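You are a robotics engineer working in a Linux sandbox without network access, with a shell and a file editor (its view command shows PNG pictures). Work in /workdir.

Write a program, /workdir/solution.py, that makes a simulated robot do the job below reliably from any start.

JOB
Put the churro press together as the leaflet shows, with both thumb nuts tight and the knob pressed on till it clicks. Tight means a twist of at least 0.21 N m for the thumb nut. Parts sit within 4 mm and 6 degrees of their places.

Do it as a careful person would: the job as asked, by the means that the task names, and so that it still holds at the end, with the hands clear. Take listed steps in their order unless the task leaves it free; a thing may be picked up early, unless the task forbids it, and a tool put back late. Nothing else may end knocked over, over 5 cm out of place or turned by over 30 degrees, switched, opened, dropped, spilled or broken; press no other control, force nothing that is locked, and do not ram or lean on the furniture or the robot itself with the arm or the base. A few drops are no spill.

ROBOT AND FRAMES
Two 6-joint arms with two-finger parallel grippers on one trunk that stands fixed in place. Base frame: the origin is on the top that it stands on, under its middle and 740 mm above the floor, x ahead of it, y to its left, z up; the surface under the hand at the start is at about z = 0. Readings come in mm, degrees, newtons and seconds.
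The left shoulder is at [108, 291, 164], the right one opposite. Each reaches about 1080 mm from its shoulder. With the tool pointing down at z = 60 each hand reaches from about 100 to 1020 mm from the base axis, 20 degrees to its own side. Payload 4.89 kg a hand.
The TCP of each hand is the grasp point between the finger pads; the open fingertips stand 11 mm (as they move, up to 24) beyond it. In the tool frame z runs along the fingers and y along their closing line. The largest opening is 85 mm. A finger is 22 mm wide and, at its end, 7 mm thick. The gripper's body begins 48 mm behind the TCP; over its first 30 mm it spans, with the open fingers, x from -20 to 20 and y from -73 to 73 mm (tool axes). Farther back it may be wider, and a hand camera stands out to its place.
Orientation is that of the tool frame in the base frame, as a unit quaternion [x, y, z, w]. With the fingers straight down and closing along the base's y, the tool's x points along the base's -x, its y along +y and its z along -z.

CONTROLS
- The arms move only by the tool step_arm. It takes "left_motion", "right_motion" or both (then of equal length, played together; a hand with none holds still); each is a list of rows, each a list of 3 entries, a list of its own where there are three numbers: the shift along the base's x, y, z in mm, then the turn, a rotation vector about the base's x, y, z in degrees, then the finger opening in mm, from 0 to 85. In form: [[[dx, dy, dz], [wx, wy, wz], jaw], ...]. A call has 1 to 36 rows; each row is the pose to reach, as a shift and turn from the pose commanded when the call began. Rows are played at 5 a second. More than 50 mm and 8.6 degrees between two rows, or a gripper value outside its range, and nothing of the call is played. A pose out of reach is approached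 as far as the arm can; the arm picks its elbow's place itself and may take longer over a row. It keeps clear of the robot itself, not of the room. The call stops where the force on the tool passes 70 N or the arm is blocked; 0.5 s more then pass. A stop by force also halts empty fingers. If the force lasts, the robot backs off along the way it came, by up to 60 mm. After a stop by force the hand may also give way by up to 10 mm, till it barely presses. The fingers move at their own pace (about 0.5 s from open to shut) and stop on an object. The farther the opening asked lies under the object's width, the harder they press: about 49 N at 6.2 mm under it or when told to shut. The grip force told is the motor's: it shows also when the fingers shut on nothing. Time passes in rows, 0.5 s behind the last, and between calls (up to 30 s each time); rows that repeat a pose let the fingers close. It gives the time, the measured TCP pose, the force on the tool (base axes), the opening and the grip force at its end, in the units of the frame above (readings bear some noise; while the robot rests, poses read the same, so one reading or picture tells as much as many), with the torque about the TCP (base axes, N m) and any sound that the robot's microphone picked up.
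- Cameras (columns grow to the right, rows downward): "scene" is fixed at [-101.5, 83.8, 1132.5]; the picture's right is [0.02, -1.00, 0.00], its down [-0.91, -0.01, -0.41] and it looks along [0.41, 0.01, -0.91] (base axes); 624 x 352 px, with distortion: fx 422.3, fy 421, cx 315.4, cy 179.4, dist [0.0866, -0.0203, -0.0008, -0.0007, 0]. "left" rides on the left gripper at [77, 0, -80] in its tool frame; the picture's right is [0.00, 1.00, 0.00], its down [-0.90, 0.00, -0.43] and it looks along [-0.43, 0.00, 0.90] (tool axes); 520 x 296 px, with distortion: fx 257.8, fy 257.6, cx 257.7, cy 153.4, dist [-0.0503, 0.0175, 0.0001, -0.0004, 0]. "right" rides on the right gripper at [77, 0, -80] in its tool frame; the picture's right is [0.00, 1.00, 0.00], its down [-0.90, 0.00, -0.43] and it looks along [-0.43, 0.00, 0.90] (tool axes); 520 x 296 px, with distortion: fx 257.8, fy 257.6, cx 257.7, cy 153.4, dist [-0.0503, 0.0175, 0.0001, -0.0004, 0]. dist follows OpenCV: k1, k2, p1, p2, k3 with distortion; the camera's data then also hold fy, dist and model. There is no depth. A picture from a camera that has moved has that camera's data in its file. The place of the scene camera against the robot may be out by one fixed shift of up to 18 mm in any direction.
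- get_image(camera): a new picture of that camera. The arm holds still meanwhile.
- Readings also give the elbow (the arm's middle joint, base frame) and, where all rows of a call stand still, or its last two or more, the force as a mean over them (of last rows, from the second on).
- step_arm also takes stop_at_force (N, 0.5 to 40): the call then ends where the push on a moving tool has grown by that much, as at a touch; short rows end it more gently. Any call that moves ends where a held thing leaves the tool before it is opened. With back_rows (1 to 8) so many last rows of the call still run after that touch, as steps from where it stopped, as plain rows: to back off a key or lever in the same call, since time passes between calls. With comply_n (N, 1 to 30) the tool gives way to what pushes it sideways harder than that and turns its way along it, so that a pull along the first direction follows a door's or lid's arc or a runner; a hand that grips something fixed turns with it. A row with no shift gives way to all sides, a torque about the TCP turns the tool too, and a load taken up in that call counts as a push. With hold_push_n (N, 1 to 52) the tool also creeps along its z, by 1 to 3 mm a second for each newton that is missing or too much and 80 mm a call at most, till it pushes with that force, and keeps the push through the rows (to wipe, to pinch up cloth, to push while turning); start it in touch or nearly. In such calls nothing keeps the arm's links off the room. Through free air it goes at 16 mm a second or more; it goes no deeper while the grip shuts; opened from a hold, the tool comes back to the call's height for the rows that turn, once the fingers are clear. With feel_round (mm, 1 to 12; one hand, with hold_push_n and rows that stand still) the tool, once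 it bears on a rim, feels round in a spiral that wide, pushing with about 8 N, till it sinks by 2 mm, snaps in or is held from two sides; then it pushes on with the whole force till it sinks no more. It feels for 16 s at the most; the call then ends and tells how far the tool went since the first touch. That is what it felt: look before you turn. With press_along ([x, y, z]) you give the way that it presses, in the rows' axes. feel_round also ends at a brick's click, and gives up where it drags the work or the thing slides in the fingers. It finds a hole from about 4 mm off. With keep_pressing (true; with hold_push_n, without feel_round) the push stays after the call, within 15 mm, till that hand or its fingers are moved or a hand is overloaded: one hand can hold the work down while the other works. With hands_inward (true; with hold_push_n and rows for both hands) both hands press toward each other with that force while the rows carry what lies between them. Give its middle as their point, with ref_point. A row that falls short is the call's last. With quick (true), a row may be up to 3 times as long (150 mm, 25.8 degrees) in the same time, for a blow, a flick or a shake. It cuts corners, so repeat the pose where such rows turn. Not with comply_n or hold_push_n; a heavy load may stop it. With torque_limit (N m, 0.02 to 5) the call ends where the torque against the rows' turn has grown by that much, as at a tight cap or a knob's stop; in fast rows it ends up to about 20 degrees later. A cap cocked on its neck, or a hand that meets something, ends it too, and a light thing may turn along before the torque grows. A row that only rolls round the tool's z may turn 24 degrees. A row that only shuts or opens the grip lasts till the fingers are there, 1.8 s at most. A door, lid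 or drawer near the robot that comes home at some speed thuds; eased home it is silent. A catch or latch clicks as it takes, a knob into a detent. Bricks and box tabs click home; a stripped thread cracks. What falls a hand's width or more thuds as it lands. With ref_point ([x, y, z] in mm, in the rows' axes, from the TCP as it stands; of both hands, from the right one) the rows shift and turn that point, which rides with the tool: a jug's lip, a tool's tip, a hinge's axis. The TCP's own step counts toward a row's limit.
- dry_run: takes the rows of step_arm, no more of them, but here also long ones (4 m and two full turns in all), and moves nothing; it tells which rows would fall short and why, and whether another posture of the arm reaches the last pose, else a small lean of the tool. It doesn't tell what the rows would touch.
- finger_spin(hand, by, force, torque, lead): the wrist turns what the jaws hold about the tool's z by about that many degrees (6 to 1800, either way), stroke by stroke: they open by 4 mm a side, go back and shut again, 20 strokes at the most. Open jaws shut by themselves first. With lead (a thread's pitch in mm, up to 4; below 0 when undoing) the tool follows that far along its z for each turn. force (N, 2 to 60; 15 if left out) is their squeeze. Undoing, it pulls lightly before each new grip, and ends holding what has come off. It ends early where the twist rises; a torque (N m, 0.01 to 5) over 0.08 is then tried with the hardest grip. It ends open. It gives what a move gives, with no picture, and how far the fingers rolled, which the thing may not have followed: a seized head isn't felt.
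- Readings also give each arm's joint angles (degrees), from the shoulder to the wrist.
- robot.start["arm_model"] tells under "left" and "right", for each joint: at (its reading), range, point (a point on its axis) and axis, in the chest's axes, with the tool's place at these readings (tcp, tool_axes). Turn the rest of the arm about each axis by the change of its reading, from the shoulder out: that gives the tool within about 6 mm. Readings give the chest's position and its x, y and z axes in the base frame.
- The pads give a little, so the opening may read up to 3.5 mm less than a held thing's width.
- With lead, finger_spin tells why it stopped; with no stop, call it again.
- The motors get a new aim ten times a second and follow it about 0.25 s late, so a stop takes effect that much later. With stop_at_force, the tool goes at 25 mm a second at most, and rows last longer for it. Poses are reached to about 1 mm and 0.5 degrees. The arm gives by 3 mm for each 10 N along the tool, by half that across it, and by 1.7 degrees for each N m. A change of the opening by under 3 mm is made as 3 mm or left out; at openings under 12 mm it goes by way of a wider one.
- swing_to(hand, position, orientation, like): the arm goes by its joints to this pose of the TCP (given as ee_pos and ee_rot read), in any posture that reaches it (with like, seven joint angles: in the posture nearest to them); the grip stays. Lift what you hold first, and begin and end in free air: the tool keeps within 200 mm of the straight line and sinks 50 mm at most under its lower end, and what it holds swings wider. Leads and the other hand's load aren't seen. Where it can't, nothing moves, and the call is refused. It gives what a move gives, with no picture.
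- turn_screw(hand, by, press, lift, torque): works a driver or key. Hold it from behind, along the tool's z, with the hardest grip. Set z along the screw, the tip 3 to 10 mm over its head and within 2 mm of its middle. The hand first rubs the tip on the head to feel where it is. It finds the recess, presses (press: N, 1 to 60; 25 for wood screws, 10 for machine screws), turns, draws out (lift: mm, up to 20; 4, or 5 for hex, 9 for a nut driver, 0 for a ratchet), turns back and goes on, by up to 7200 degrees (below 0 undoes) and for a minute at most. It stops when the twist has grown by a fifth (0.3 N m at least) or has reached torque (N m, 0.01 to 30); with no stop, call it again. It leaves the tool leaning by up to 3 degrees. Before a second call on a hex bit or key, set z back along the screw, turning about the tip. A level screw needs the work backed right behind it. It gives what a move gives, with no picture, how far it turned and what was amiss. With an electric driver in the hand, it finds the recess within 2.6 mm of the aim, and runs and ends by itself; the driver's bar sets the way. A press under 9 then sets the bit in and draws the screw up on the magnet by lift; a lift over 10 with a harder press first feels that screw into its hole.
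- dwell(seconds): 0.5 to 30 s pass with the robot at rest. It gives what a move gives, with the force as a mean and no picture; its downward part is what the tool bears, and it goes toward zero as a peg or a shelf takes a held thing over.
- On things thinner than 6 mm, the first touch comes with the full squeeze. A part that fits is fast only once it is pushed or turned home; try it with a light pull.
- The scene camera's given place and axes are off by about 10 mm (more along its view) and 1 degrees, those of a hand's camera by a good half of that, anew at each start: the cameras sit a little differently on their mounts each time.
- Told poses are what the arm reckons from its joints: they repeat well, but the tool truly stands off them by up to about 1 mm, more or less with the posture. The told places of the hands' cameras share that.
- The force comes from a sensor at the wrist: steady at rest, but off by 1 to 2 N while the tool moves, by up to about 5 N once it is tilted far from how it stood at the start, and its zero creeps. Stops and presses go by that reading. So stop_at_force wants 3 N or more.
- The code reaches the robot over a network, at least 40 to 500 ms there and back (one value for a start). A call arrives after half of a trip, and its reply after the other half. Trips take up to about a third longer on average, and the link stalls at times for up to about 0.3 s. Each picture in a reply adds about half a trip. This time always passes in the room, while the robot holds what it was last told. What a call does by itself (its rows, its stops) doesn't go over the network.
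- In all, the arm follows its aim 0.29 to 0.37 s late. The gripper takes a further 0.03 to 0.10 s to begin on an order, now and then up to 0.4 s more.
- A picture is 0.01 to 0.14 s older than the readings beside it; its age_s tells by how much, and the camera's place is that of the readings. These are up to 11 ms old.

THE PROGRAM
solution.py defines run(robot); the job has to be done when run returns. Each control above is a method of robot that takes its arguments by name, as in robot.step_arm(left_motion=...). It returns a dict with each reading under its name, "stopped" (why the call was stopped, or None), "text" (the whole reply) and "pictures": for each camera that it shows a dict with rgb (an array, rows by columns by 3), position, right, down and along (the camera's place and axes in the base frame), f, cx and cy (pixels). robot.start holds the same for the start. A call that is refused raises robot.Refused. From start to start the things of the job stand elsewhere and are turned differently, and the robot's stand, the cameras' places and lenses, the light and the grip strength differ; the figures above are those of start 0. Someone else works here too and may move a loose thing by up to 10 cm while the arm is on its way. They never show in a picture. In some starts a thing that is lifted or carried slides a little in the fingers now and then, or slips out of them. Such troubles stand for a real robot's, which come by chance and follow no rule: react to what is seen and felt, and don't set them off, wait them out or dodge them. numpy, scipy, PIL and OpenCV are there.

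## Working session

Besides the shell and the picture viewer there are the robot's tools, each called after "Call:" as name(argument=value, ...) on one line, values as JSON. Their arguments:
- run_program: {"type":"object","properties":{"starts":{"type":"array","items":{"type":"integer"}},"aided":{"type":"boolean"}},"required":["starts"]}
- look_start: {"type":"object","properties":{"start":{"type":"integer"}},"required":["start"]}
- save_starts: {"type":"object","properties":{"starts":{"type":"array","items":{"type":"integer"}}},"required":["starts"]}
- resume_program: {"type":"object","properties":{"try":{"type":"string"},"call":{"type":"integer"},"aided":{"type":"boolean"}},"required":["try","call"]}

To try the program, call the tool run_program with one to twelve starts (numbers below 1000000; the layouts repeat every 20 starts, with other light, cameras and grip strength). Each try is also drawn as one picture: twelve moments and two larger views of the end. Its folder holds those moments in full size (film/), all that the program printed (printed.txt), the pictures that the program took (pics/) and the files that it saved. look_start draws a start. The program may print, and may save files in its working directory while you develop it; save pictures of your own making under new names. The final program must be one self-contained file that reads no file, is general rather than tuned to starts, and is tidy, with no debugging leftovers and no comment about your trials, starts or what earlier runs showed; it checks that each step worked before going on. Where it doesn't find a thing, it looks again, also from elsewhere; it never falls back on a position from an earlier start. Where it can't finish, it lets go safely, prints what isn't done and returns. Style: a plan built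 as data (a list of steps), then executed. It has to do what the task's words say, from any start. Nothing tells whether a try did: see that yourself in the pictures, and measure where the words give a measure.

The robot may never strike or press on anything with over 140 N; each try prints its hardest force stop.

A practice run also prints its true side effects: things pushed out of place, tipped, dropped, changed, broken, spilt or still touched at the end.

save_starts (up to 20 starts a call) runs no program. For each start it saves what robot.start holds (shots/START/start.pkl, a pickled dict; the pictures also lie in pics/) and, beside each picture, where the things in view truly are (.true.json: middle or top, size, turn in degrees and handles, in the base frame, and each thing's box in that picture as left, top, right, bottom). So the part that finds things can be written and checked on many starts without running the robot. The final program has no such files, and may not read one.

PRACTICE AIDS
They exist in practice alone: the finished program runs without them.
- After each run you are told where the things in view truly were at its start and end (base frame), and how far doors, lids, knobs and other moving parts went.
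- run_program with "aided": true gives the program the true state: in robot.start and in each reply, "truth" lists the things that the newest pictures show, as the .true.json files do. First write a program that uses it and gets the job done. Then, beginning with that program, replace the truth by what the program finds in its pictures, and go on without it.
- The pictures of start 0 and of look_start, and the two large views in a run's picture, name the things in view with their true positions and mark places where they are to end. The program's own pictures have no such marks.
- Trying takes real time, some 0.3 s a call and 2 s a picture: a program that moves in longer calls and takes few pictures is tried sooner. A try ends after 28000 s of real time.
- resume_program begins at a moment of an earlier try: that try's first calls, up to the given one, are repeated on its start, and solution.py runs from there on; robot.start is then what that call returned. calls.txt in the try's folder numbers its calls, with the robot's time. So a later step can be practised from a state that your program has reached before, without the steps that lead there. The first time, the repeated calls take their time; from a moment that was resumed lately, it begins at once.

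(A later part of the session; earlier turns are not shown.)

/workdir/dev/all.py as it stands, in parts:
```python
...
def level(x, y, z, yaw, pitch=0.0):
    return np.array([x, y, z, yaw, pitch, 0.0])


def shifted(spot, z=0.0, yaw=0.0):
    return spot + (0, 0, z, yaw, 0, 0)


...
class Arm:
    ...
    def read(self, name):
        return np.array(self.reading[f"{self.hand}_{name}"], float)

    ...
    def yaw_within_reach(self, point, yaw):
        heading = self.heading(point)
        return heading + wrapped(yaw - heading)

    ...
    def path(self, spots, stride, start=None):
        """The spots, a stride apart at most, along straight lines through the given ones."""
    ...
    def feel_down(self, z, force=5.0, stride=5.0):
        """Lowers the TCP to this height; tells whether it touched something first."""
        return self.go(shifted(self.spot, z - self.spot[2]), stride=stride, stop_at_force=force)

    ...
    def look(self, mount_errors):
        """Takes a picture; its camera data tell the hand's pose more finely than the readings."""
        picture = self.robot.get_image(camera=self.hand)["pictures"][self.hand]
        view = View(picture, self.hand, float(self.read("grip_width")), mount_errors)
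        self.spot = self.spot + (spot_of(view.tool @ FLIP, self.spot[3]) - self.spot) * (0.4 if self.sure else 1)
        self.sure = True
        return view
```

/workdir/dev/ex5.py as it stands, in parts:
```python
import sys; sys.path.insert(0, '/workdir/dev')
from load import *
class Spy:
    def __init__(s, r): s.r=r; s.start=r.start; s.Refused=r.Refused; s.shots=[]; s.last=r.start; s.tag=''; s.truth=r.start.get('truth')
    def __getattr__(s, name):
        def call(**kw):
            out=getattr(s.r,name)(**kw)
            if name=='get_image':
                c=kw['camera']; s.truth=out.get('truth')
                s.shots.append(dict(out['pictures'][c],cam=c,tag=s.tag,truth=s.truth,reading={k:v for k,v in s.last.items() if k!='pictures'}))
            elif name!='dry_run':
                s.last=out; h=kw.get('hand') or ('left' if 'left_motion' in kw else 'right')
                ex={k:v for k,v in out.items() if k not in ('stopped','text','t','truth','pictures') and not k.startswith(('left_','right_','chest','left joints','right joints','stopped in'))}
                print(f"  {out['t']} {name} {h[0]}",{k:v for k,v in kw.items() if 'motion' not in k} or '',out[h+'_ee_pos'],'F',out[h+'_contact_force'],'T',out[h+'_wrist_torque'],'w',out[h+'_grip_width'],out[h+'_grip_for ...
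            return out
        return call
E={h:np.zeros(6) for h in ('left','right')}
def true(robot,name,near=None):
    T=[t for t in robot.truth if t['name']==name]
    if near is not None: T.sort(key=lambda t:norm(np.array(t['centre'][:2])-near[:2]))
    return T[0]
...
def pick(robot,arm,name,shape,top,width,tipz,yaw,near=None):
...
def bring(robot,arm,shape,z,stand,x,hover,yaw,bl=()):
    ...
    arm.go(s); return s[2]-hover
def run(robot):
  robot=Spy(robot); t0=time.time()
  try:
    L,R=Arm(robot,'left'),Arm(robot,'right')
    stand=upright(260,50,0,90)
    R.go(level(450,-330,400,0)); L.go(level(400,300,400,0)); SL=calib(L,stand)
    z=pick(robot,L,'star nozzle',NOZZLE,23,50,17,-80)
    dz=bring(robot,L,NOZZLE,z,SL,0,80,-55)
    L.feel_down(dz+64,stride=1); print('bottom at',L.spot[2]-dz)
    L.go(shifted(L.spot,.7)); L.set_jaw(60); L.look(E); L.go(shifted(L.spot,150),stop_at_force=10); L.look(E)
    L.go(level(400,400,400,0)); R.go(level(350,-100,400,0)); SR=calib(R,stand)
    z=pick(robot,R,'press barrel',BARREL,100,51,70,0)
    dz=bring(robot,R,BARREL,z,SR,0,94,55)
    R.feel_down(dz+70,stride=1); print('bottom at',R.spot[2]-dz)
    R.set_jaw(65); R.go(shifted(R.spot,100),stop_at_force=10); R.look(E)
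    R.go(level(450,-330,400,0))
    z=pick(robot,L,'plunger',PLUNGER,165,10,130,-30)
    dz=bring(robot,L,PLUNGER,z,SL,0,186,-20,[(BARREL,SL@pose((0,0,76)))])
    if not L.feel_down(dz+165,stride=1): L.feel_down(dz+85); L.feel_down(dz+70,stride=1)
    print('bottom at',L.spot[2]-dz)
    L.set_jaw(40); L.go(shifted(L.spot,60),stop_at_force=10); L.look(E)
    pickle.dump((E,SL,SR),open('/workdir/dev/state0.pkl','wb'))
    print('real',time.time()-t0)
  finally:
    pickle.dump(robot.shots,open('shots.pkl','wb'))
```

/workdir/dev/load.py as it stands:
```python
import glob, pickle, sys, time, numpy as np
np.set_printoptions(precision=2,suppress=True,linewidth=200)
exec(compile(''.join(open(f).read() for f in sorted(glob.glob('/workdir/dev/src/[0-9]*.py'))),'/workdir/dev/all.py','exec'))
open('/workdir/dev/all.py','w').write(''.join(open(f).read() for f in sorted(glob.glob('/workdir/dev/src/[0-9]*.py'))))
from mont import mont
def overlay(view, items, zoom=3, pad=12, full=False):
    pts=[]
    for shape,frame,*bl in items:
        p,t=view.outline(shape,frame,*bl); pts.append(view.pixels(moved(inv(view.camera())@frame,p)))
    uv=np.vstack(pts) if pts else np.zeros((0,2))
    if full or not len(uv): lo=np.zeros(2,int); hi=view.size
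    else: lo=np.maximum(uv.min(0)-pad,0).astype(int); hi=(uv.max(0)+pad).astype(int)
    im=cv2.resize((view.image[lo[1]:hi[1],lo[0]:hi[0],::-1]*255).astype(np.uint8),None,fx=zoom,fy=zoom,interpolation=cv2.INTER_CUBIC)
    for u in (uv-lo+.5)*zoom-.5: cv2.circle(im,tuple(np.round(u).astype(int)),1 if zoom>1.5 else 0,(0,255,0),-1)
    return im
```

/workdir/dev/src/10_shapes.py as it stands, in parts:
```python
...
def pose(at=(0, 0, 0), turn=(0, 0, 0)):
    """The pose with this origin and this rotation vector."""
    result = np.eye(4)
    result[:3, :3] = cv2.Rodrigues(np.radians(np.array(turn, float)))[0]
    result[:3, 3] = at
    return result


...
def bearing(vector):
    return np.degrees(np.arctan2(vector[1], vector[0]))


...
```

View /workdir/start0/pics/000_scene.png

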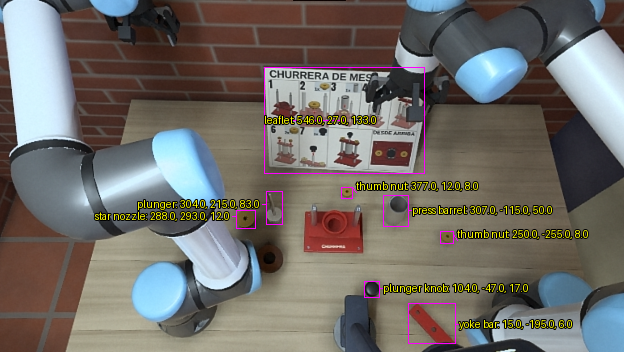

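View /workdir/work/leaf.png

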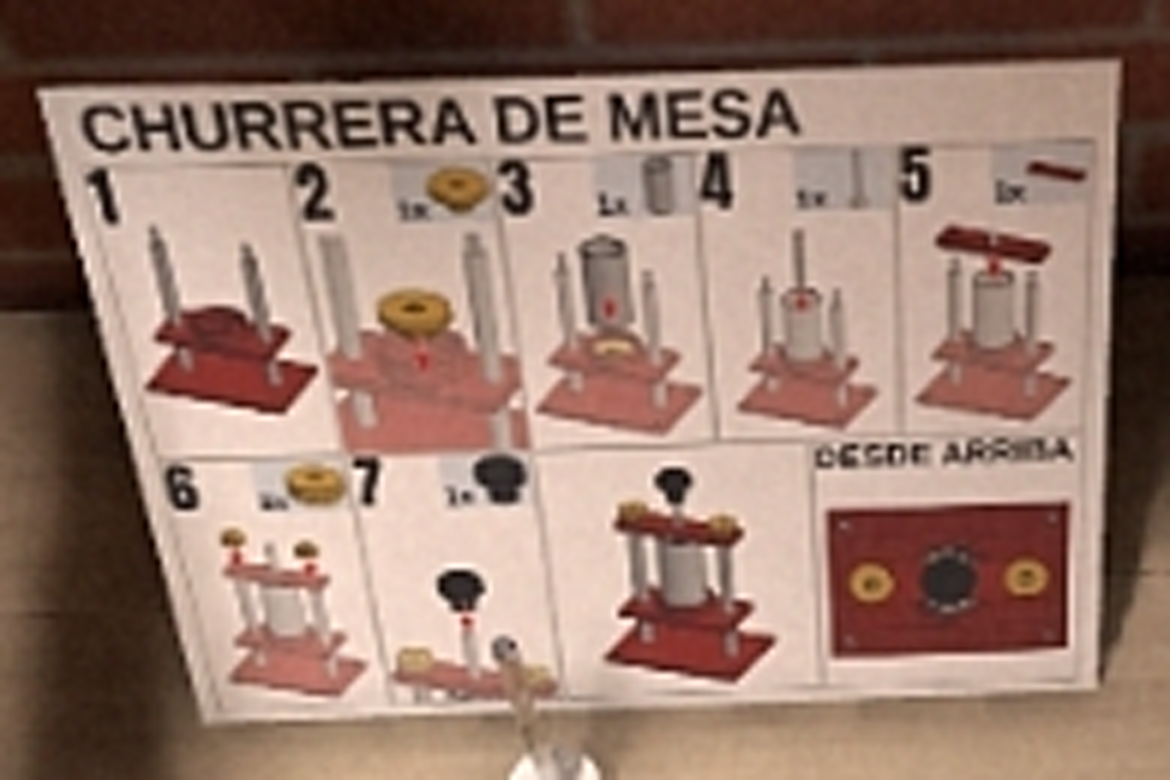

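View /workdir/runs/007_start0/film.png

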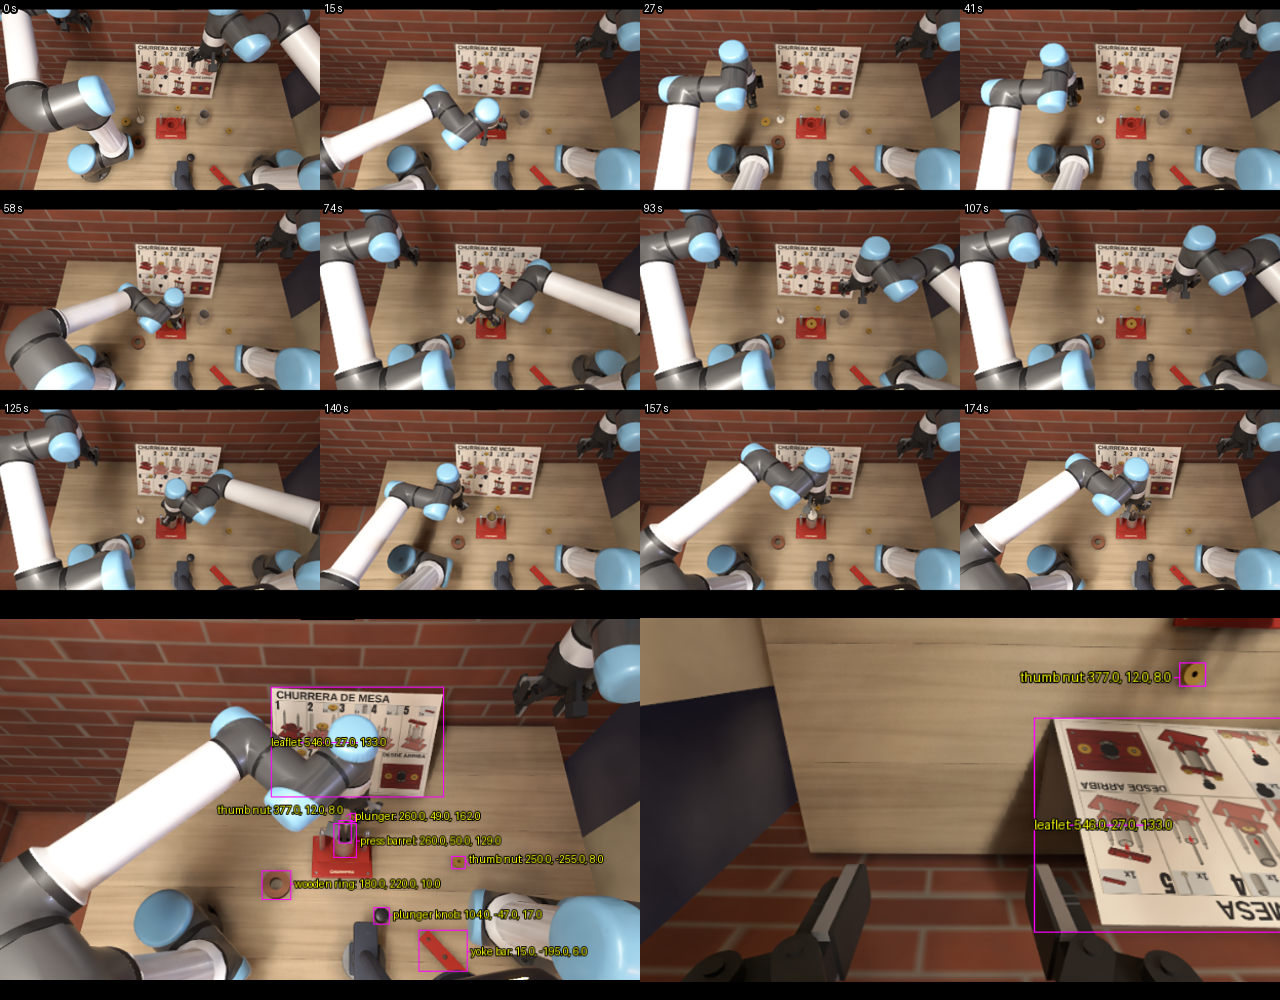

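```bash
cd /workdir; python - <<'E'
import re
s=open('dev/ex5.py').read()
head=s[:s.index('def run(robot):')]
open('dev/exlib.py','w').write(head+'''
def resumed(robot):
    st=pickle.load(open('/workdir/shots/0/start.pkl','rb'))
    for k,v in st.items():
        if k not in robot.start and k!='pictures': robot.start[k]=v
    robot=Spy(robot)
    e,SL,SR=pickle.load(open('/workdir/dev/state0.pkl','rb')); E.update(e)
    return robot,Arm(robot,'left'),Arm(robot,'right'),SL,SR
''')
open('solution.py','w').write('''import sys; sys.path.insert(0, '/workdir/dev')
from exlib import *
def run(robot):
  print([k for k in robot.start])
  robot,L,R,SL,SR=resumed(robot)
  try:
    L.go(shifted(L.spot,100)); L.go(level(150,-100,400,-90)); L.look(E)
    print(robot.truth)
    z=pick(robot,L,'yoke bar',YOKE,12,32,2.5,-138)
    L.go(level(150,-100,330,-90))
    yaw=L.yaw_within_reach(SL[:3,3],bearing(SL[:,0])+180)
    dz=bring(robot,L,YOKE,z,SL,0,252,yaw,[(BARREL,SL@pose((0,0,79))),(PLUNGER,SL@pose((0,0,79)))])
    L.look(E)
    for b,stride in ((236,1),(205,4),(172,1)):
        if L.feel_down(dz+b,stride=stride): break
        L.look(E)
    print('bottom at',L.spot[2]-dz); L.look(E)
  finally:
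    pickle.dump(robot.shots,open('shots.pkl','wb'))
''')
E
```

```text
(no output)
```

Call:
resume_program(try="007_start0", call=89, aided=true)

```text
start 0: the program crashed; ended at 186 s after 12 calls; force stops 0; side effects: none; picture: runs/008_start0/film.png
truly, at the start (base frame, mm): star nozzle middle [288.0, 293.0, 12.0], turned 153.0 degrees; press barrel middle [307.0, -115.0, 50.0], turned 32.0 degrees; plunger middle [304.0, 215.0, 83.0], turned -88.0 degrees; yoke bar middle [15.0, -195.0, 6.0], turned -138.0 degrees; thumb nut middle [250.0, -255.0, 8.0], turned 95.0 degrees; thumb nut middle [377.0, 12.0, 8.0], turned -134.0 degrees; plunger knob middle [104.0, -47.0, 17.0], turned 132.0 degrees; leaflet middle [546.0, 27.0, 133.0], turned -92.0 degrees
truly, at the end (base frame, mm): press barrel middle [260.0, 50.0, 129.0], turned 88.0 degrees; plunger middle [260.0, 49.0, 162.0], turned -81.0 degrees; yoke bar middle [15.0, -195.0, 6.0], turned -138.0 degrees; thumb nut middle [250.0, -255.0, 8.0], turned 95.0 degrees; thumb nut middle [377.0, 12.0, 8.0], turned -134.0 degrees; plunger knob middle [104.0, -47.0, 17.0], turned 132.0 degrees
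 would meet the other arm; short by 40.0 mm and 3.0 degrees)'}
FIT yoke bar [  14.41 -194.28 -137.51] [15.0, -195.0, 6.0] -138.0 (np.float64(0.8729542342051223), 99)
  183.3 step_arm l  [65.6, -158.9, 326.7] F [0.2, 0.8, 0.9] T [-0.11, 0.03, 0.02] w 56.0 0.0  {'left hand out of reach, approached as far as the arm can': 'row 1 (row 1: the arm would meet the other arm; short by 40.0 mm and 3.0 degrees)'}
FIT yoke bar [  14.31 -194.11 -137.59] [15.0, -195.0, 6.0] -138.0 (np.float64(0.8778541382885262), 99)
  184.7 step_arm l  [65.6, -158.9, 326.7] F [-0.1, 0.6, 0.9] T [-0.09, -0.01, 0.02] w 56.0 0.1  {'left hand out of reach, approached as far as the arm can': 'row 1 (row 1: the arm would meet the other arm; short by 41.0 mm and 3.0 degrees)'}
  185.7 step_arm l {'stop_at_force': 5.0} [65.5, -158.9, 325.7] F [-0.4, 0.4, 0.7] T [-0.06, -0.07, 0.02] w 56.0 0.1  {'left hand out of reach, approached as far as the arm can': 'row 1 (row 1: the arm would meet the other arm; short by 4.0 mm and 0.0 degrees)'}
Traceback (most recent call last):
  File "solution.py", line 9, in run
    z=pick(robot,L,'yoke bar',YOKE,12,32,2.5,-138)
  File "/workdir/dev/exlib.py", line 43, in pick
    arm.go(level(c[0],c[1],h,s[3])); arm.feel_down(z); arm.set_jaw(max(0,width-8)); arm.look(E)
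                                     ~~~~~~~~~~~~~^^^
  File "/workdir/dev/all.py", line 540, in feel_down
    return self.go(shifted(self.spot, z - self.spot[2]), stride=stride, stop_at_force=force)
           ~~~~~~~^^^^^^^^^^^^^^^^^^^^^^^^^^^^^^^^^^^^^^^^^^^^^^^^^^^^^^^^^^^^^^^^^^^^^^^^^^
  File "/workdir/dev/all.py", line 536, in go
    return self.play(self.path(spots, stride), **options)
           ~~~~~~~~~^^^^^^^^^^^^^^^^^^^^^^^^^^^^^^^^^^^^^
  File "/workdir/dev/all.py", line 524, in play
    self.reading = self.robot.step_arm(**{f"{self.hand}_motion": rows}, **options)
                   ~~~~~~~~~~~~~~~~~~~^^^^^^^^^^^^^^^^^^^^^^^^^^^^^^^^^^^^^^^^^^^^
  File "/workdir/dev/exlib.py", line 7, in call
    out=getattr(s.r,name)(**kw)
Refused: row 1 steps farther than a row can; nothing moved
```

```bash
cd /workdir; cut -c1-400 runs/008_start0/printed.txt
```

```text
['stopped', 'text', 't', 'left_ee_pos', 'left_ee_rot', 'left_contact_force', 'left_wrist_torque', 'left_grip_width', 'left_grip_force', 'left_joint angles', 'left_elbow', 'right_ee_pos', 'right_ee_rot', 'right_contact_force', 'right_wrist_torque', 'right_grip_width', 'right_grip_force', 'right_joint angles', 'right_elbow', "left joints allow a turn about the tool's z of", 'chest position', 'chest 
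  174.5 step_arm l  [258.7, 50.5, 395.0] F [-0.4, 0.6, 0.3] T [-0.1, -0.06, 0.0] w 40.0 0.2  
  177.1 step_arm l  [149.8, -100.7, 400.1] F [-0.2, 0.4, 0.5] T [-0.07, -0.04, 0.01] w 40.0 0.0  
[{'name': 'star nozzle', 'centre': [261.0, 50.0, 68.0], 'size': [50.0, 50.0, 23.0], 'yaw': 175.0, 'tilt': 0, 'foot_top_z': [56.0, 79.0]}, {'name': 'press barrel', 'centre': [260.0, 50.0, 129.0], 'size': [51.0, 51.0, 100.0], 'yaw': 88.0, 'tilt': 0, 'foot_top_z': [79.0, 179.0]}, {'name': 'plunger', 'centre': [260.0, 49.0, 162.0], 'size': [43.0, 43.0, 165.0], 'yaw': -81.0, 'tilt': 0, 'foot_top_z': [7
  179.5 step_arm l  [66.4, -159.2, 330.3] F [-0.2, 0.7, 0.9] T [-0.08, -0.03, 0.01] w 40.0 0.1  {'left hand out of reach, approached as far as the arm can': 'row 6 (row 6: the arm would meet the other arm; short by 8.0 mm and 2.0 degrees)'}
  180.9 step_arm l  [66.6, -159.0, 330.3] F [-0.2, 0.8, 1.0] T [-0.11, -0.04, 0.01] w 56.0 0.1  
  181.9 step_arm l  [65.6, -158.9, 327.8] F [0.0, 0.4, 1.0] T [-0.06, -0.01, 0.02] w 56.0 0.1  {'left hand out of reach, approached as far as the arm can': 'row 1 (row 1: the arm would meet the other arm; short by 40.0 mm and 3.0 degrees)'}
FIT yoke bar [  14.41 -194.28 -137.51] [15.0, -195.0, 6.0] -138.0 (np.float64(0.8729542342051223), 99)
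  183.3 step_arm l  [65.6, -158.9, 326.7] F [0.2, 0.8, 0.9] T [-0.11, 0.03, 0.02] w 56.0 0.0  {'left hand out of reach, approached as far as the arm can': 'row 1 (row 1: the arm would meet the other arm; short by 40.0 mm and 3.0 degrees)'}
FIT yoke bar [  14.31 -194.11 -137.59] [15.0, -195.0, 6.0] -138.0 (np.float64(0.8778541382885262), 99)
  184.7 step_arm l  [65.6, -158.9, 326.7] F [-0.1, 0.6, 0.9] T [-0.09, -0.01, 0.02] w 56.0 0.1  {'left hand out of reach, approached as far as the arm can': 'row 1 (row 1: the arm would meet the other arm; short by 41.0 mm and 3.0 degrees)'}
  185.7 step_arm l {'stop_at_force': 5.0} [65.5, -158.9, 325.7] F [-0.4, 0.4, 0.7] T [-0.06, -0.07, 0.02] w 56.0 0.1  {'left hand out of reach, approached as far as the arm can': 'row 1 (row 1: the arm would meet the other arm; short by 4.0 mm and 0.0 degrees)'}
Traceback (most recent call last):
  File "solution.py", line 9, in run
    z=pick(robot,L,'yoke bar',YOKE,12,32,2.5,-138)
  File "/workdir/dev/exlib.py", line 43, in pick
    arm.go(level(c[0],c[1],h,s[3])); arm.feel_down(z); arm.set_jaw(max(0,width-8)); arm.look(E)
                                     ~~~~~~~~~~~~~^^^
  File "/workdir/dev/all.py", line 540, in feel_down
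    return self.go(shifted(self.spot, z - self.spot[2]), stride=stride, stop_at_force=force)
           ~~~~~~~^^^^^^^^^^^^^^^^^^^^^^^^^^^^^^^^^^^^^^^^^^^^^^^^^^^^^^^^^^^^^^^^^^^^^^^^^^
  File "/workdir/dev/all.py", line 536, in go
    return self.play(self.path(spots, stride), **options)
           ~~~~~~~~~^^^^^^^^^^^^^^^^^^^^^^^^^^^^^^^^^^^^^
  File "/workdir/dev/all.py", line 524, in play
    self.reading = self.robot.step_arm(**{f"{self.hand}_motion": rows}, **options)
                   ~~~~~~~~~~~~~~~~~~~^^^^^^^^^^^^^^^^^^^^^^^^^^^^^^^^^^^^^^^^^^^^
  File "/workdir/dev/exlib.py", line 7, in call
    out=getattr(s.r,name)(**kw)
Refused: row 1 steps farther than a row can; nothing moved
```

View /workdir/runs/008_start0/film.png

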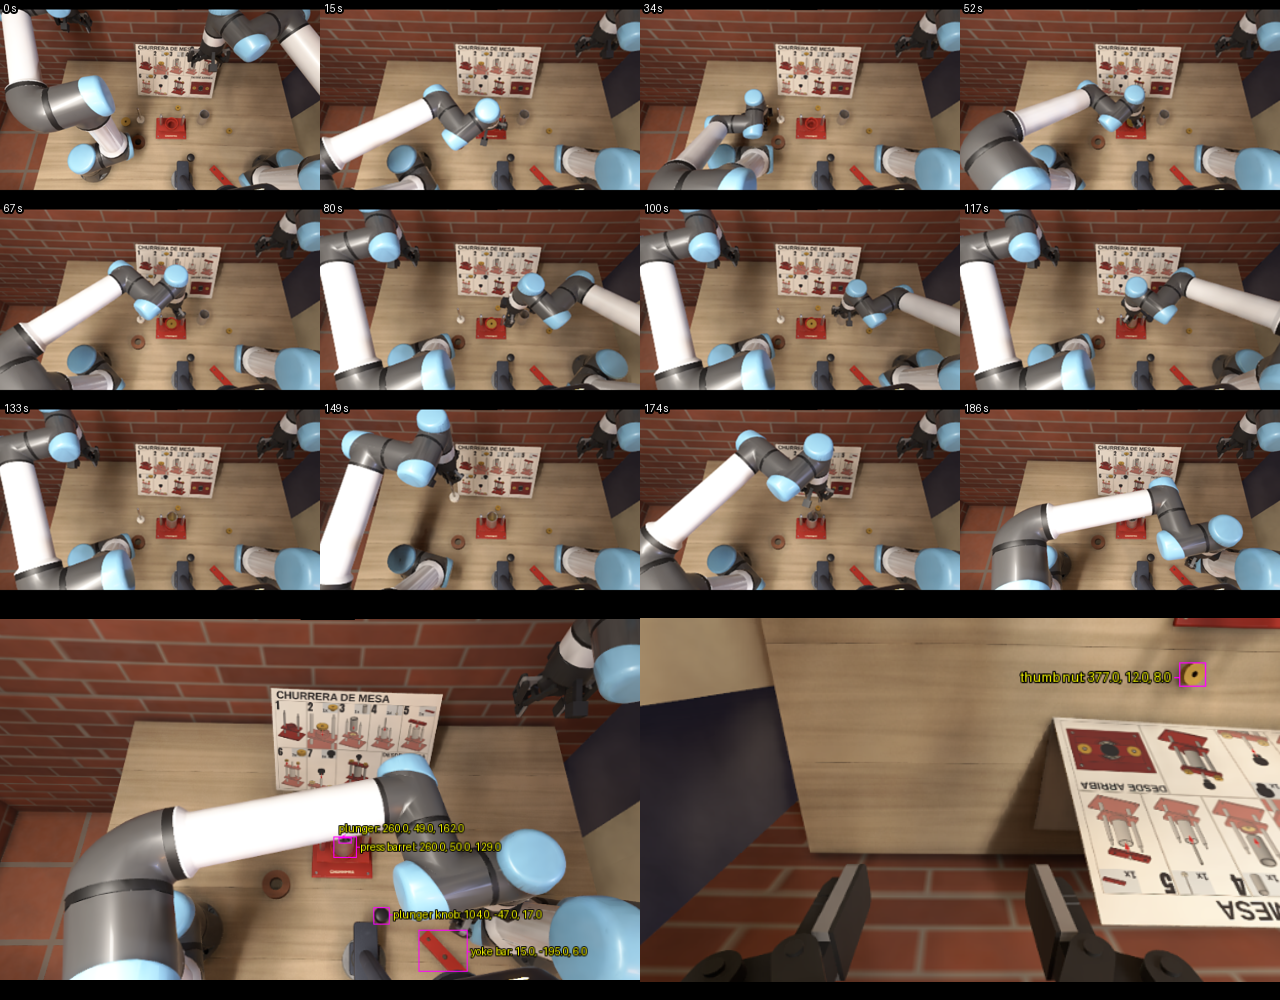

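```bash
cd /workdir; sed -n 3p runs/008_start0/printed.txt; sed -n 4p runs/008_start0/printed.txt; ls shots/0 shots/0/pics; python - <<'E'
import json,glob,pickle,numpy as np
for s in range(20):
    T={}
    for f in sorted(glob.glob(f'shots/{s}/pics/*.true.json')):
        d=json.load(open(f))
        d=d if isinstance(d,list) else d.get('things',d)
        for t in d:
            T[(t['name'],tuple(t['centre']))]=t
    st=pickle.load(open(f'shots/{s}/start.pkl','rb'))
    bl=np.add(st['chest position'],st['arm_model']['left']['point'][0]); br=np.add(st['chest position'],st['arm_model']['right']['point'][0])
    print(s,'L',np.round(st['left_ee_pos']),'R',np.round(st['right_ee_pos']),' | '.join(f"{n.split()[-1]} {c[0]:.0f},{c[1]:.0f}"+(f" y{t['yaw']:.0f}" if n in('yoke bar','leaflet') else '')+(f" t{t['tilt']}" if t.get('tilt') and n!='leaflet' else '') for (n,c),t in sorted(T.items())))
print(bl,br)
E
```

```text
  177.1 step_arm l  [149.8, -100.7, 400.1] F [-0.2, 0.4, 0.5] T [-0.07, -0.04, 0.01] w 40.0 0.0  
[{'name': 'star nozzle', 'centre': [261.0, 50.0, 68.0], 'size': [50.0, 50.0, 23.0], 'yaw': 175.0, 'tilt': 0, 'foot_top_z': [56.0, 79.0]}, {'name': 'press barrel', 'centre': [260.0, 50.0, 129.0], 'size': [51.0, 51.0, 100.0], 'yaw': 88.0, 'tilt': 0, 'foot_top_z': [79.0, 179.0]}, {'name': 'plunger', 'centre': [260.0, 49.0, 162.0], 'size': [43.0, 43.0, 165.0], 'yaw': -81.0, 'tilt': 0, 'foot_top_z': [79.0, 244.0]}, {'name': 'yoke bar', 'centre': [15.0, -195.0, 6.0], 'size': [136.0, 32.0, 12.0], 'yaw': -138.0, 'tilt': 0, 'foot_top_z': [0.0, 12.0]}, {'name': 'thumb nut', 'centre': [250.0, -255.0, 8.0], 'size': [30.0, 30.0, 15.0], 'yaw': 95.0, 'tilt': 0, 'foot_top_z': [0.0, 15.0]}, {'name': 'thumb nut', 'centre': [377.0, 12.0, 8.0], 'size': [30.0, 30.0, 15.0], 'yaw': -134.0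, 'tilt': 0, 'foot_top_z': [0.0, 15.0]}, {'name': 'plunger knob', 'centre': [104.0, -47.0, 17.0], 'size': [38.0, 38.0, 34.0], 'yaw': 132.0, 'tilt': 0, 'foot_top_z': [0.0, 34.0]}]
shots/0:
pics
start.pkl

shots/0/pics:
000_left.json
000_left.png
000_left.true.json
000_right.json
000_right.png
000_right.true.json
000_scene.json
000_scene.png
000_scene.true.json
0 L [604. 480. 357.] R [383. -70. 419.] leaflet 546,27 y-92 | plunger 304,215 | knob 104,-47 | barrel 307,-115 | nozzle 288,293 | nut 250,-255 | nut 377,12 | bar 15,-195 y-138
1 L [635. 135. 272.] R [ 654. -282.  272.] leaflet 659,141 y-86 | plunger 118,278 | barrel 409,440 | nozzle 359,283 | nut 252,197 | nut 412,-120 | bar 484,130 y-121
2 L [515. 223. 334.] R [ 524. -323.  356.] leaflet 630,90 y-86 | plunger 458,287 | knob 354,-445 | barrel 357,-154 | nozzle 415,188 | nut 221,-136 | nut 230,-215 | ring 280,170 | bar 493,-193 y22
3 L [379.  86. 434.] R [ 515. -345.  341.] leaflet 668,-124 y-89 | plunger 293,187 | knob 213,-264 | barrel 490,-182 | nozzle 252,-84 | nut 445,-363 | nut 452,-34 | ring 280,20 | bar 261,-552 y101
4 L [496. 263. 346.] R [ 501. -252.  436.] leaflet 664,0 y-92 | plunger 515,181 | knob 390,-200 | barrel 426,467 | nozzle 243,123 | nut 254,-105 | nut 459,-112 | ring 280,220 | bar 187,-311 y-161
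5 L [654. 282. 272.] R [387.  36. 426.] leaflet 643,100 y-95 | plunger 166,322 | knob 196,82 | barrel 167,170 | nozzle 351,528 | nut 202,-210 | nut 438,-10 | bar 162,-97 y-70
6 L [487. 507. 376.] R [475. -14. 406.] leaflet 590,87 y-90 | knob 269,-148 | barrel 215,48 | nozzle 87,204 | nut 213,-89 | nut 438,87 | bar 352,-308 y-31
7 L [362. 484. 434.] R [384.  61. 375.] leaflet 610,195 y-87 | plunger 251,350 | knob 218,-30 | barrel 148,154 | nut 398,6 | nut 534,-64 | ring 230,270 | bar 315,-125 y34
8 L [573. 292. 391.] R [ 539. -153.  365.] leaflet 550,123 y-90 | plunger 408,168 | knob 288,-127 | barrel 104,47 | nozzle 328,264 | nut 95,-97 | nut 337,-240 | bar 208,-193 y-89
9 L [549. 358. 351.] R [ 441. -178.  436.] leaflet 589,44 y-87 | plunger 185,190 | knob 235,-42 | barrel 183,75 | nozzle 429,129 | nut 307,-221 | nut 322,-30 | bar 416,-86 y-97
10 L [560.  40. 364.] R [ 444. -445.  404.] leaflet 668,43 y-91 | plunger 275,316 | knob 359,-427 | barrel 202,187 | nozzle 216,-234 | nut 150,-130 | nut 416,-156 | bar 375,-264 y-21
11 L [293. 767. 408.] R [384.  58. 397.] leaflet 567,191 y-93 | plunger 267,305 | knob 102,-7 | barrel 117,83 | nozzle 360,419 | nut 210,-126 | nut 353,-28 | bar 411,141 y93
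12 L [412. 381. 391.] R [555. -78. 373.] leaflet 670,17 y-92 | plunger 423,310 | knob 387,-102 | barrel 484,107 | nozzle 391,417 | nut 263,-155 | nut 449,-135 | ring 280,220 | bar 219,26 y-82
13 L [542. 516. 356.] R [474.  20. 391.] leaflet 555,178 y-90 | knob 245,-113 | barrel 329,-7 | nozzle 312,233 | nut 183,-182 | nut 411,152 | bar 124,56 y-130
14 L [479. 291. 407.] R [ 561. -255.  358.] leaflet 663,170 y-86 | plunger 362,318 | knob 273,-322 | barrel 392,230 | nozzle 479,180 | nut 243,70 | nut 308,-169 | ring 280,270 | bar 453,-88 y120
15 L [474. -33. 388.] R [ 407. -441.  346.] leaflet 628,-47 y-88 | plunger 396,128 | knob 287,-422 | barrel 334,351 | nozzle 374,-159 | nut 156,-142 | nut 365,-295 | bar 121,2 y-83
16 L [495. 418. 334.] R [558. -57. 339.] plunger 317,-275 | knob 325,306 | barrel 137,-116 | nozzle 207,237 | nut 272,-16 | nut 293,122 | bar 47,166 y31
17 L [544. 136. 363.] R [ 466. -313.  433.] leaflet 584,-54 y-91 | plunger 429,63 | knob 458,-351 | barrel 230,-111 | nozzle 239,149 t16 | nut 389,-218 | nut 418,-58 | bar 227,-237 y27
18 L [523. 380. 421.] R [ 654. -282.  272.] leaflet 580,-60 y-98 | plunger 329,281 | knob 229,-189 | barrel 196,106 | nozzle 399,154 | bar 193,-308 y6
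19 L [531. 182. 394.] R [ 581. -223.  352.] leaflet 549,-40 y-90 | plunger 303,339 | knob 163,-242 | barrel 87,115 | nozzle 374,115 | nut 173,-167 | nut 320,-214 | bar 388,-35 y75
[ 59.9 420.2 164. ] [  59.9 -419.8  164. ]
```

```bash
cd /workdir; sed -i 's/L.go(shifted(L.spot,100)); L.go(level(150,-100,400,-90)); L.look(E)/R.go(level(430,-580,400,-30)); L.go(shifted(L.spot,100)); L.go(level(150,-100,400,-90)); L.look(E)/; /print(robot.truth)/d; /print(\[k for/d' solution.py; cat solution.py
```

```text
import sys; sys.path.insert(0, '/workdir/dev')
from exlib import *
def run(robot):
  robot,L,R,SL,SR=resumed(robot)
  try:
    R.go(level(430,-580,400,-30)); L.go(shifted(L.spot,100)); L.go(level(150,-100,400,-90)); L.look(E)
    z=pick(robot,L,'yoke bar',YOKE,12,32,2.5,-138)
    L.go(level(150,-100,330,-90))
    yaw=L.yaw_within_reach(SL[:3,3],bearing(SL[:,0])+180)
    dz=bring(robot,L,YOKE,z,SL,0,252,yaw,[(BARREL,SL@pose((0,0,79))),(PLUNGER,SL@pose((0,0,79)))])
    L.look(E)
    for b,stride in ((236,1),(205,4),(172,1)):
        if L.feel_down(dz+b,stride=stride): break
        L.look(E)
    print('bottom at',L.spot[2]-dz); L.look(E)
  finally:
    pickle.dump(robot.shots,open('shots.pkl','wb'))
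```

Call:
resume_program(try="007_start0", call=89, aided=true)

```text
start 0: the program crashed; ended at 188 s after 13 calls; force stops 0; side effects: none; picture: runs/009_start0/film.png
truly, at the start (base frame, mm): star nozzle middle [288.0, 293.0, 12.0], turned 153.0 degrees; press barrel middle [307.0, -115.0, 50.0], turned 32.0 degrees; plunger middle [304.0, 215.0, 83.0], turned -88.0 degrees; yoke bar middle [15.0, -195.0, 6.0], turned -138.0 degrees; thumb nut middle [250.0, -255.0, 8.0], turned 95.0 degrees; thumb nut middle [377.0, 12.0, 8.0], turned -134.0 degrees; plunger knob middle [104.0, -47.0, 17.0], turned 132.0 degrees; leaflet middle [546.0, 27.0, 133.0], turned -92.0 degrees
truly, at the end (base frame, mm): press barrel middle [260.0, 50.0, 129.0], turned 88.0 degrees; plunger middle [260.0, 49.0, 162.0], turned -81.0 degrees; yoke bar middle [15.0, -195.0, 6.0], turned -138.0 degrees; thumb nut middle [250.0, -255.0, 8.0], turned 95.0 degrees; thumb nut middle [377.0, 12.0, 8.0], turned -134.0 degrees; plunger knob middle [104.0, -47.0, 17.0], turned 132.0 degrees
ould meet the other arm; short by 41.0 mm and 6.0 degrees)'}
FIT yoke bar [  14.5  -194.06 -137.64] [15.0, -195.0, 6.0] -138.0 (np.float64(0.8613755330950882), 96)
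  184.7 step_arm l  [131.2, -113.4, 329.9] F [0.0, 0.6, 0.7] T [-0.07, -0.01, 0.0] w 56.0 0.1  {'left hand out of reach, approached as far as the arm can': 'row 1 (row 1: the arm would meet the other arm; short by 40.0 mm and 5.0 degrees)'}
FIT yoke bar [  14.59 -194.11 -137.66] [15.0, -195.0, 6.0] -138.0 (np.float64(0.8640863536805332), 96)
  186.1 step_arm l  [131.3, -113.4, 329.9] F [0.1, 0.7, 0.7] T [-0.08, 0.02, -0.01] w 56.0 0.1  {'left hand out of reach, approached as far as the arm can': 'row 1 (row 1: the arm would meet the other arm; short by 40.0 mm and 5.0 degrees)'}
  187.3 step_arm l {'stop_at_force': 5.0} [131.3, -113.5, 324.4] F [-0.4, 0.4, 1.0] T [-0.06, -0.06, 0.01] w 56.0 0.2  {'left hand out of reach, approached as far as the arm can': 'row 2 (row 2: the arm would meet the other arm; short by 4.0 mm and 0.0 degrees)'}
Traceback (most recent call last):
  File "solution.py", line 7, in run
    z=pick(robot,L,'yoke bar',YOKE,12,32,2.5,-138)
  File "/workdir/dev/exlib.py", line 43, in pick
    arm.go(level(c[0],c[1],h,s[3])); arm.feel_down(z); arm.set_jaw(max(0,width-8)); arm.look(E)
                                     ~~~~~~~~~~~~~^^^
  File "/workdir/dev/all.py", line 540, in feel_down
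    return self.go(shifted(self.spot, z - self.spot[2]), stride=stride, stop_at_force=force)
           ~~~~~~~^^^^^^^^^^^^^^^^^^^^^^^^^^^^^^^^^^^^^^^^^^^^^^^^^^^^^^^^^^^^^^^^^^^^^^^^^^
  File "/workdir/dev/all.py", line 536, in go
    return self.play(self.path(spots, stride), **options)
           ~~~~~~~~~^^^^^^^^^^^^^^^^^^^^^^^^^^^^^^^^^^^^^
  File "/workdir/dev/all.py", line 524, in play
    self.reading = self.robot.step_arm(**{f"{self.hand}_motion": rows}, **options)
                   ~~~~~~~~~~~~~~~~~~~^^^^^^^^^^^^^^^^^^^^^^^^^^^^^^^^^^^^^^^^^^^^
  File "/workdir/dev/exlib.py", line 7, in call
    out=getattr(s.r,name)(**kw)
Refused: row 1 steps farther than a row can; nothing moved
```

```bash
cd /workdir; cut -c1-330 runs/009_start0/printed.txt | head -8; python - <<'E'
import pickle
S=pickle.load(open('runs/009_start0/shots.pkl','rb'))
for s in S[:2]:
    print({k:v for k,v in s['reading'].items() if k not in('truth',)})
E
```

```text
  175.1 step_arm r  [429.4, -580.6, 399.7] F [-0.4, 0.3, -0.5] T [-0.07, -0.02, 0.01] w 65.6 0.1  
  176.5 step_arm l  [258.7, 50.5, 395.3] F [-0.1, 0.4, 0.3] T [-0.06, -0.04, -0.02] w 40.0 0.1  
  179.1 step_arm l  [149.7, -101.0, 400.3] F [0.2, 0.5, 1.2] T [-0.07, 0.02, 0.0] w 40.0 0.2  
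  180.9 step_arm l  [131.2, -113.4, 329.9] F [-0.3, 0.6, 0.7] T [-0.06, -0.04, 0.0] w 40.0 0.1  {'left hand out of reach, approached as far as the arm can': 'row 3 (row 3: the arm would meet the other arm; short by 5.0 mm and 1.0 degrees)'}
  182.3 step_arm l  [131.2, -113.4, 329.9] F [0.0, 0.9, 0.6] T [-0.11, 0.0, 0.0] w 56.0 0.2  
  183.3 step_arm l  [131.3, -113.4, 329.9] F [-0.1, 0.6, 0.8] T [-0.07, -0.02, 0.0] w 56.0 0.0  {'left hand out of reach, approached as far as the arm can': 'row 1 (row 1: the arm would meet the other arm; short by 41.0 mm and 6.0 degrees)'}
FIT yoke bar [  14.5  -194.06 -137.64] [15.0, -195.0, 6.0] -138.0 (np.float64(0.8613755330950882), 96)
  184.7 step_arm l  [131.2, -113.4, 329.9] F [0.0, 0.6, 0.7] T [-0.07, -0.01, 0.0] w 56.0 0.1  {'left hand out of reach, approached as far as the arm can': 'row 1 (row 1: the arm would meet the other arm; short by 40.0 mm and 5.0 degrees)'}
{'stopped': None, 'text': "t: 179.1\nleft_ee_pos: [149.7, -101.0, 400.3]\nleft_ee_rot: [0.71, 0.705, 0.004, 0.0]\nleft_contact_force: [0.2, 0.5, 1.2]\nleft_wrist_torque: [-0.07, 0.02, 0.0]\nleft_grip_width: 40.0\nleft_grip_force: 0.2\nleft_joint angles: [65.7, 3.2, 0.0, 78.8, 81.9, 90.4, -24.7]\nleft_elbow: [63.0, 395.0, 587.9]\nright_ee_pos: [429.2, -580.0, 400.1]\nright_ee_rot: [0.258, 0.966, -0.001, 0.003]\nright_contact_force: [-0.5, 0.0, 0.1]\nright_wrist_torque: [-0.02, -0.03, -0.01]\nright_grip_width: 65.6\nright_grip_force: 0.0\nright_joint angles: [-42.9, -14.7, 0.0, 94.9, 80.5, 90.0, -13.0]\nright_elbow: [-13.9, -341.0, 575.0]\nleft joints allow a turn about the tool's z of: [150.0, -120.0]\nchest position: [0.2, -0.1, 164.1]\nchest axes: [[1.0, 0.0, 0.0], [0.0, 1.0, 0.0], [0.0, 0.0, 1.0]]", 't': 179.1, 'left_ee_pos': [149.7, -101.0, 400.3], 'left_ee_rot': [0.71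, 0.705, 0.004, 0.0], 'left_contact_force': [0.2, 0.5, 1.2], 'left_wrist_torque': [-0.07, 0.02, 0.0], 'left_grip_width': 40.0, 'left_grip_force': 0.2, 'left_joint angles': [65.7, 3.2, 0.0, 78.8, 81.9, 90.4, -24.7], 'left_elbow': [63.0, 395.0, 587.9], 'right_ee_pos': [429.2, -580.0, 400.1], 'right_ee_rot': [0.258, 0.966, -0.001, 0.003], 'right_contact_force': [-0.5, 0.0, 0.1], 'right_wrist_torque': [-0.02, -0.03, -0.01], 'right_grip_width': 65.6, 'right_grip_force': 0.0, 'right_joint angles': [-42.9, -14.7, 0.0, 94.9, 80.5, 90.0, -13.0], 'right_elbow': [-13.9, -341.0, 575.0], "left joints allow a turn about the tool's z of": [150.0, -120.0], 'chest position': [0.2, -0.1, 164.1], 'chest axes': [[1.0, 0.0, 0.0], [0.0, 1.0, 0.0], [0.0, 0.0, 1.0]]}
{'stopped': None, 'text': "t: 183.3\nleft_ee_pos: [131.3, -113.4, 329.9]\nleft_ee_rot: [0.748, 0.663, 0.001, -0.001]\nleft_contact_force: [-0.1, 0.6, 0.8]\nleft_wrist_torque: [-0.07, -0.02, 0.0]\nleft_grip_width: 56.0\nleft_grip_force: 0.0\nleft_joint angles: [68.0, 4.1, 0.0, 88.2, 92.1, 90.1, -28.9]\nleft_elbow: [64.8, 389.2, 587.9]\nleft hand out of reach, approached as far as the arm can: row 1 (row 1: the arm would meet the other arm; short by 41.0 mm and 6.0 degrees)\nright_ee_pos: [429.3, -579.9, 400.1]\nright_ee_rot: [0.258, 0.966, -0.001, 0.003]\nright_contact_force: [0.0, 0.1, -0.3]\nright_wrist_torque: [-0.02, 0.03, 0.0]\nright_grip_width: 65.6\nright_grip_force: 0.1\nright_joint angles: [-42.9, -14.7, 0.0, 94.9, 80.5, 89.9, -13.0]\nright_elbow: [-13.9, -341.0, 575.0]\nleft joints allow a turn about the tool's z of: [140.0, -200.0]\nchest position: [0.2, -0.1, 164.1]\nchest axes: [[1.0, 0.0, 0.0], [0.0, 1.0, 0.0], [0.0, 0.0, 1.0]]", 't': 183.3, 'left_ee_pos': [131.3, -113.4, 329.9], 'left_ee_rot': [0.748, 0.663, 0.001, -0.001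], 'left_contact_force': [-0.1, 0.6, 0.8], 'left_wrist_torque': [-0.07, -0.02, 0.0], 'left_grip_width': 56.0, 'left_grip_force': 0.0, 'left_joint angles': [68.0, 4.1, 0.0, 88.2, 92.1, 90.1, -28.9], 'left_elbow': [64.8, 389.2, 587.9], 'left hand out of reach, approached as far as the arm can': 'row 1 (row 1: the arm would meet the other arm; short by 41.0 mm and 6.0 degrees)', 'right_ee_pos': [429.3, -579.9, 400.1], 'right_ee_rot': [0.258, 0.966, -0.001, 0.003], 'right_contact_force': [0.0, 0.1, -0.3], 'right_wrist_torque': [-0.02, 0.03, 0.0], 'right_grip_width': 65.6, 'right_grip_force': 0.1, 'right_joint angles': [-42.9, -14.7, 0.0, 94.9, 80.5, 89.9, -13.0], 'right_elbow': [-13.9, -341.0, 575.0], "left joints allow a turn about the tool's z of": [140.0, -200.0], 'chest position': [0.2, -0.1, 164.1], 'chest axes': [[1.0, 0.0, 0.0], [0.0, 1.0, 0.0], [0.0, 0.0, 1.0]]}
```

View /workdir/runs/009_start0/film/11_188s.png

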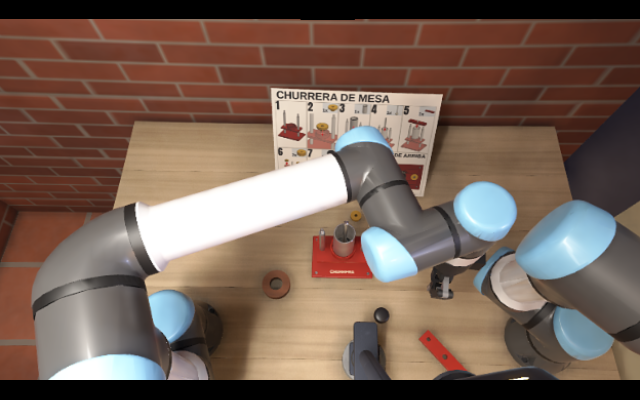

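```bash
cd /workdir; sed -i 's/R.go(level(430,-580,400,-30))/R.go(level(570,-600,400,-30),level(570,-600,150,-30))/' solution.py
```

```text
(no output)
```

Call:
resume_program(try="007_start0", call=89, aided=true)

```text
start 0: the program ran to its end; ended at 221 s after 32 calls; force stops 0; side effects: churro barrel is still touched; picture: runs/010_start0/film.png
truly, at the start (base frame, mm): star nozzle middle [288.0, 293.0, 12.0], turned 153.0 degrees; press barrel middle [307.0, -115.0, 50.0], turned 32.0 degrees; plunger middle [304.0, 215.0, 83.0], turned -88.0 degrees; yoke bar middle [15.0, -195.0, 6.0], turned -138.0 degrees; thumb nut middle [250.0, -255.0, 8.0], turned 95.0 degrees; thumb nut middle [377.0, 12.0, 8.0], turned -134.0 degrees; plunger knob middle [104.0, -47.0, 17.0], turned 132.0 degrees; leaflet middle [546.0, 27.0, 133.0], turned -92.0 degrees
truly, at the end (base frame, mm): press barrel middle [260.0, 50.0, 129.0], turned 88.0 degrees; plunger middle [260.0, 49.0, 162.0], turned -81.0 degrees; yoke bar middle [-4.0, -122.0, 6.0], turned -141.0 degrees; thumb nut middle [250.0, -255.0, 8.0], turned 95.0 degrees; thumb nut middle [377.0, 12.0, 8.0], turned -134.0 degrees; plunger knob middle [104.0, -47.0, 17.0], turned 132.0 degrees; wooden ring middle [180.0, 220.0, 10.0], turned -90.0 degrees; leaflet middle [546.0, 27.0, 133.0], turned -92.0 degrees
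-136.0, 6.0]
  189.7 step_arm l  [8.2, -169.6, 44.2] F [-0.1, 0.1, 0.6] T [0.0, -0.04, -0.01] w 56.0 0.0  {'left hand out of reach, approached as far as the arm can': "row 1 (row 1: the arm would meet the robot's body; short by 5.0 mm and 0.0 degrees)"}
MOVED [-4.0, -122.0, 6.0]
  191.0 step_arm l  [8.2, -169.7, 44.1] F [-0.2, 0.0, 0.7] T [0.01, -0.05, 0.0] w 56.0 0.0  {'left hand out of reach, approached as far as the arm can': "row 1 (row 1: the arm would meet the robot's body; short by 25.0 mm and 0.0 degrees)"}
FIT yoke bar [  -2.93 -121.1  -141.12] [-4.0, -122.0, 6.0] -141.0 (np.float64(0.877486607265166), 250)
  192.4 step_arm l  [8.2, -169.7, 44.2] F [-0.2, 0.0, 0.8] T [0.01, -0.06, 0.0] w 56.0 0.1  {'left hand out of reach, approached as far as the arm can': "row 1 (row 1: the arm would meet the robot's body; short by 25.0 mm and 1.0 degrees)"}
  193.6 step_arm l {'stop_at_force': 5.0} [8.3, -170.1, 40.6] F [-0.6, 0.0, 1.4] T [0.01, -0.1, 0.0] w 56.0 0.0  {'left hand out of reach, approached as far as the arm can': "row 2 (row 2: the arm would meet the robot's body; short by 5.0 mm and 0.0 degrees)"}
  195.2 step_arm l  [8.3, -170.1, 40.5] F [-0.3, 0.2, 1.2] T [-0.02, -0.06, 0.0] w 24.0 0.1  
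  197.0 step_arm l  [8.1, -169.7, 70.2] F [-0.5, 0.5, 0.2] T [-0.07, -0.1, -0.02] w 24.0 0.1  
  199.6 step_arm l  [8.0, -169.1, 320.2] F [-0.4, 0.3, 0.2] T [-0.04, -0.07, -0.02] w 24.0 0.0  
  201.8 step_arm l  [149.6, -99.6, 330.0] F [-0.8, 0.3, 0.9] T [-0.06, -0.14, 0.0] w 24.0 0.0  
  204.2 step_arm l  [259.6, 50.4, 295.9] F [-0.8, -0.1, 0.7] T [0.01, -0.13, 0.0] w 24.0 0.0  
  205.8 step_arm l {'stop_at_force': 5.0} [259.3, 50.2, 278.2] F [-0.7, 0.3, 1.3] T [-0.05, -0.12, 0.01] w 24.0 0.0  
HELD [-5.56 -0.3  11.54 -0.23  6.69 -0.34] (np.float64(0.18129833078194113), 177)
STAND [0. 0. 0. 0.] (0.0, 0)
AIM [260.08  43.47 268.04 -89.71   6.69   0.21] [  0.49  -7.02 -10.08   0.26   6.7    0.26]
  207.3 step_arm l  [260.2, 43.4, 268.4] F [-0.4, 0.0, 0.8] T [0.0, -0.06, 0.02] w 24.0 0.1  
  211.8 step_arm l {'stop_at_force': 5.0} [260.2, 43.7, 252.1] F [-0.3, 0.5, 1.1] T [-0.05, -0.06, 0.01] w 24.0 0.0  
  214.7 step_arm l {'stop_at_force': 5.0} [260.4, 43.8, 220.3] F [-0.1, 0.3, 1.3] T [-0.03, -0.02, 0.02] w 24.0 0.1  
  220.3 step_arm l {'stop_at_force': 5.0} [260.2, 43.5, 201.6] F [-0.1, 0.2, 2.1] T [0.01, -0.02, 0.01] w 24.0 0.0 stopped in row 23 (left hand): the force on the tool changed by as much as was asked; the commanded  
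bottom at 185.55599484314777
```

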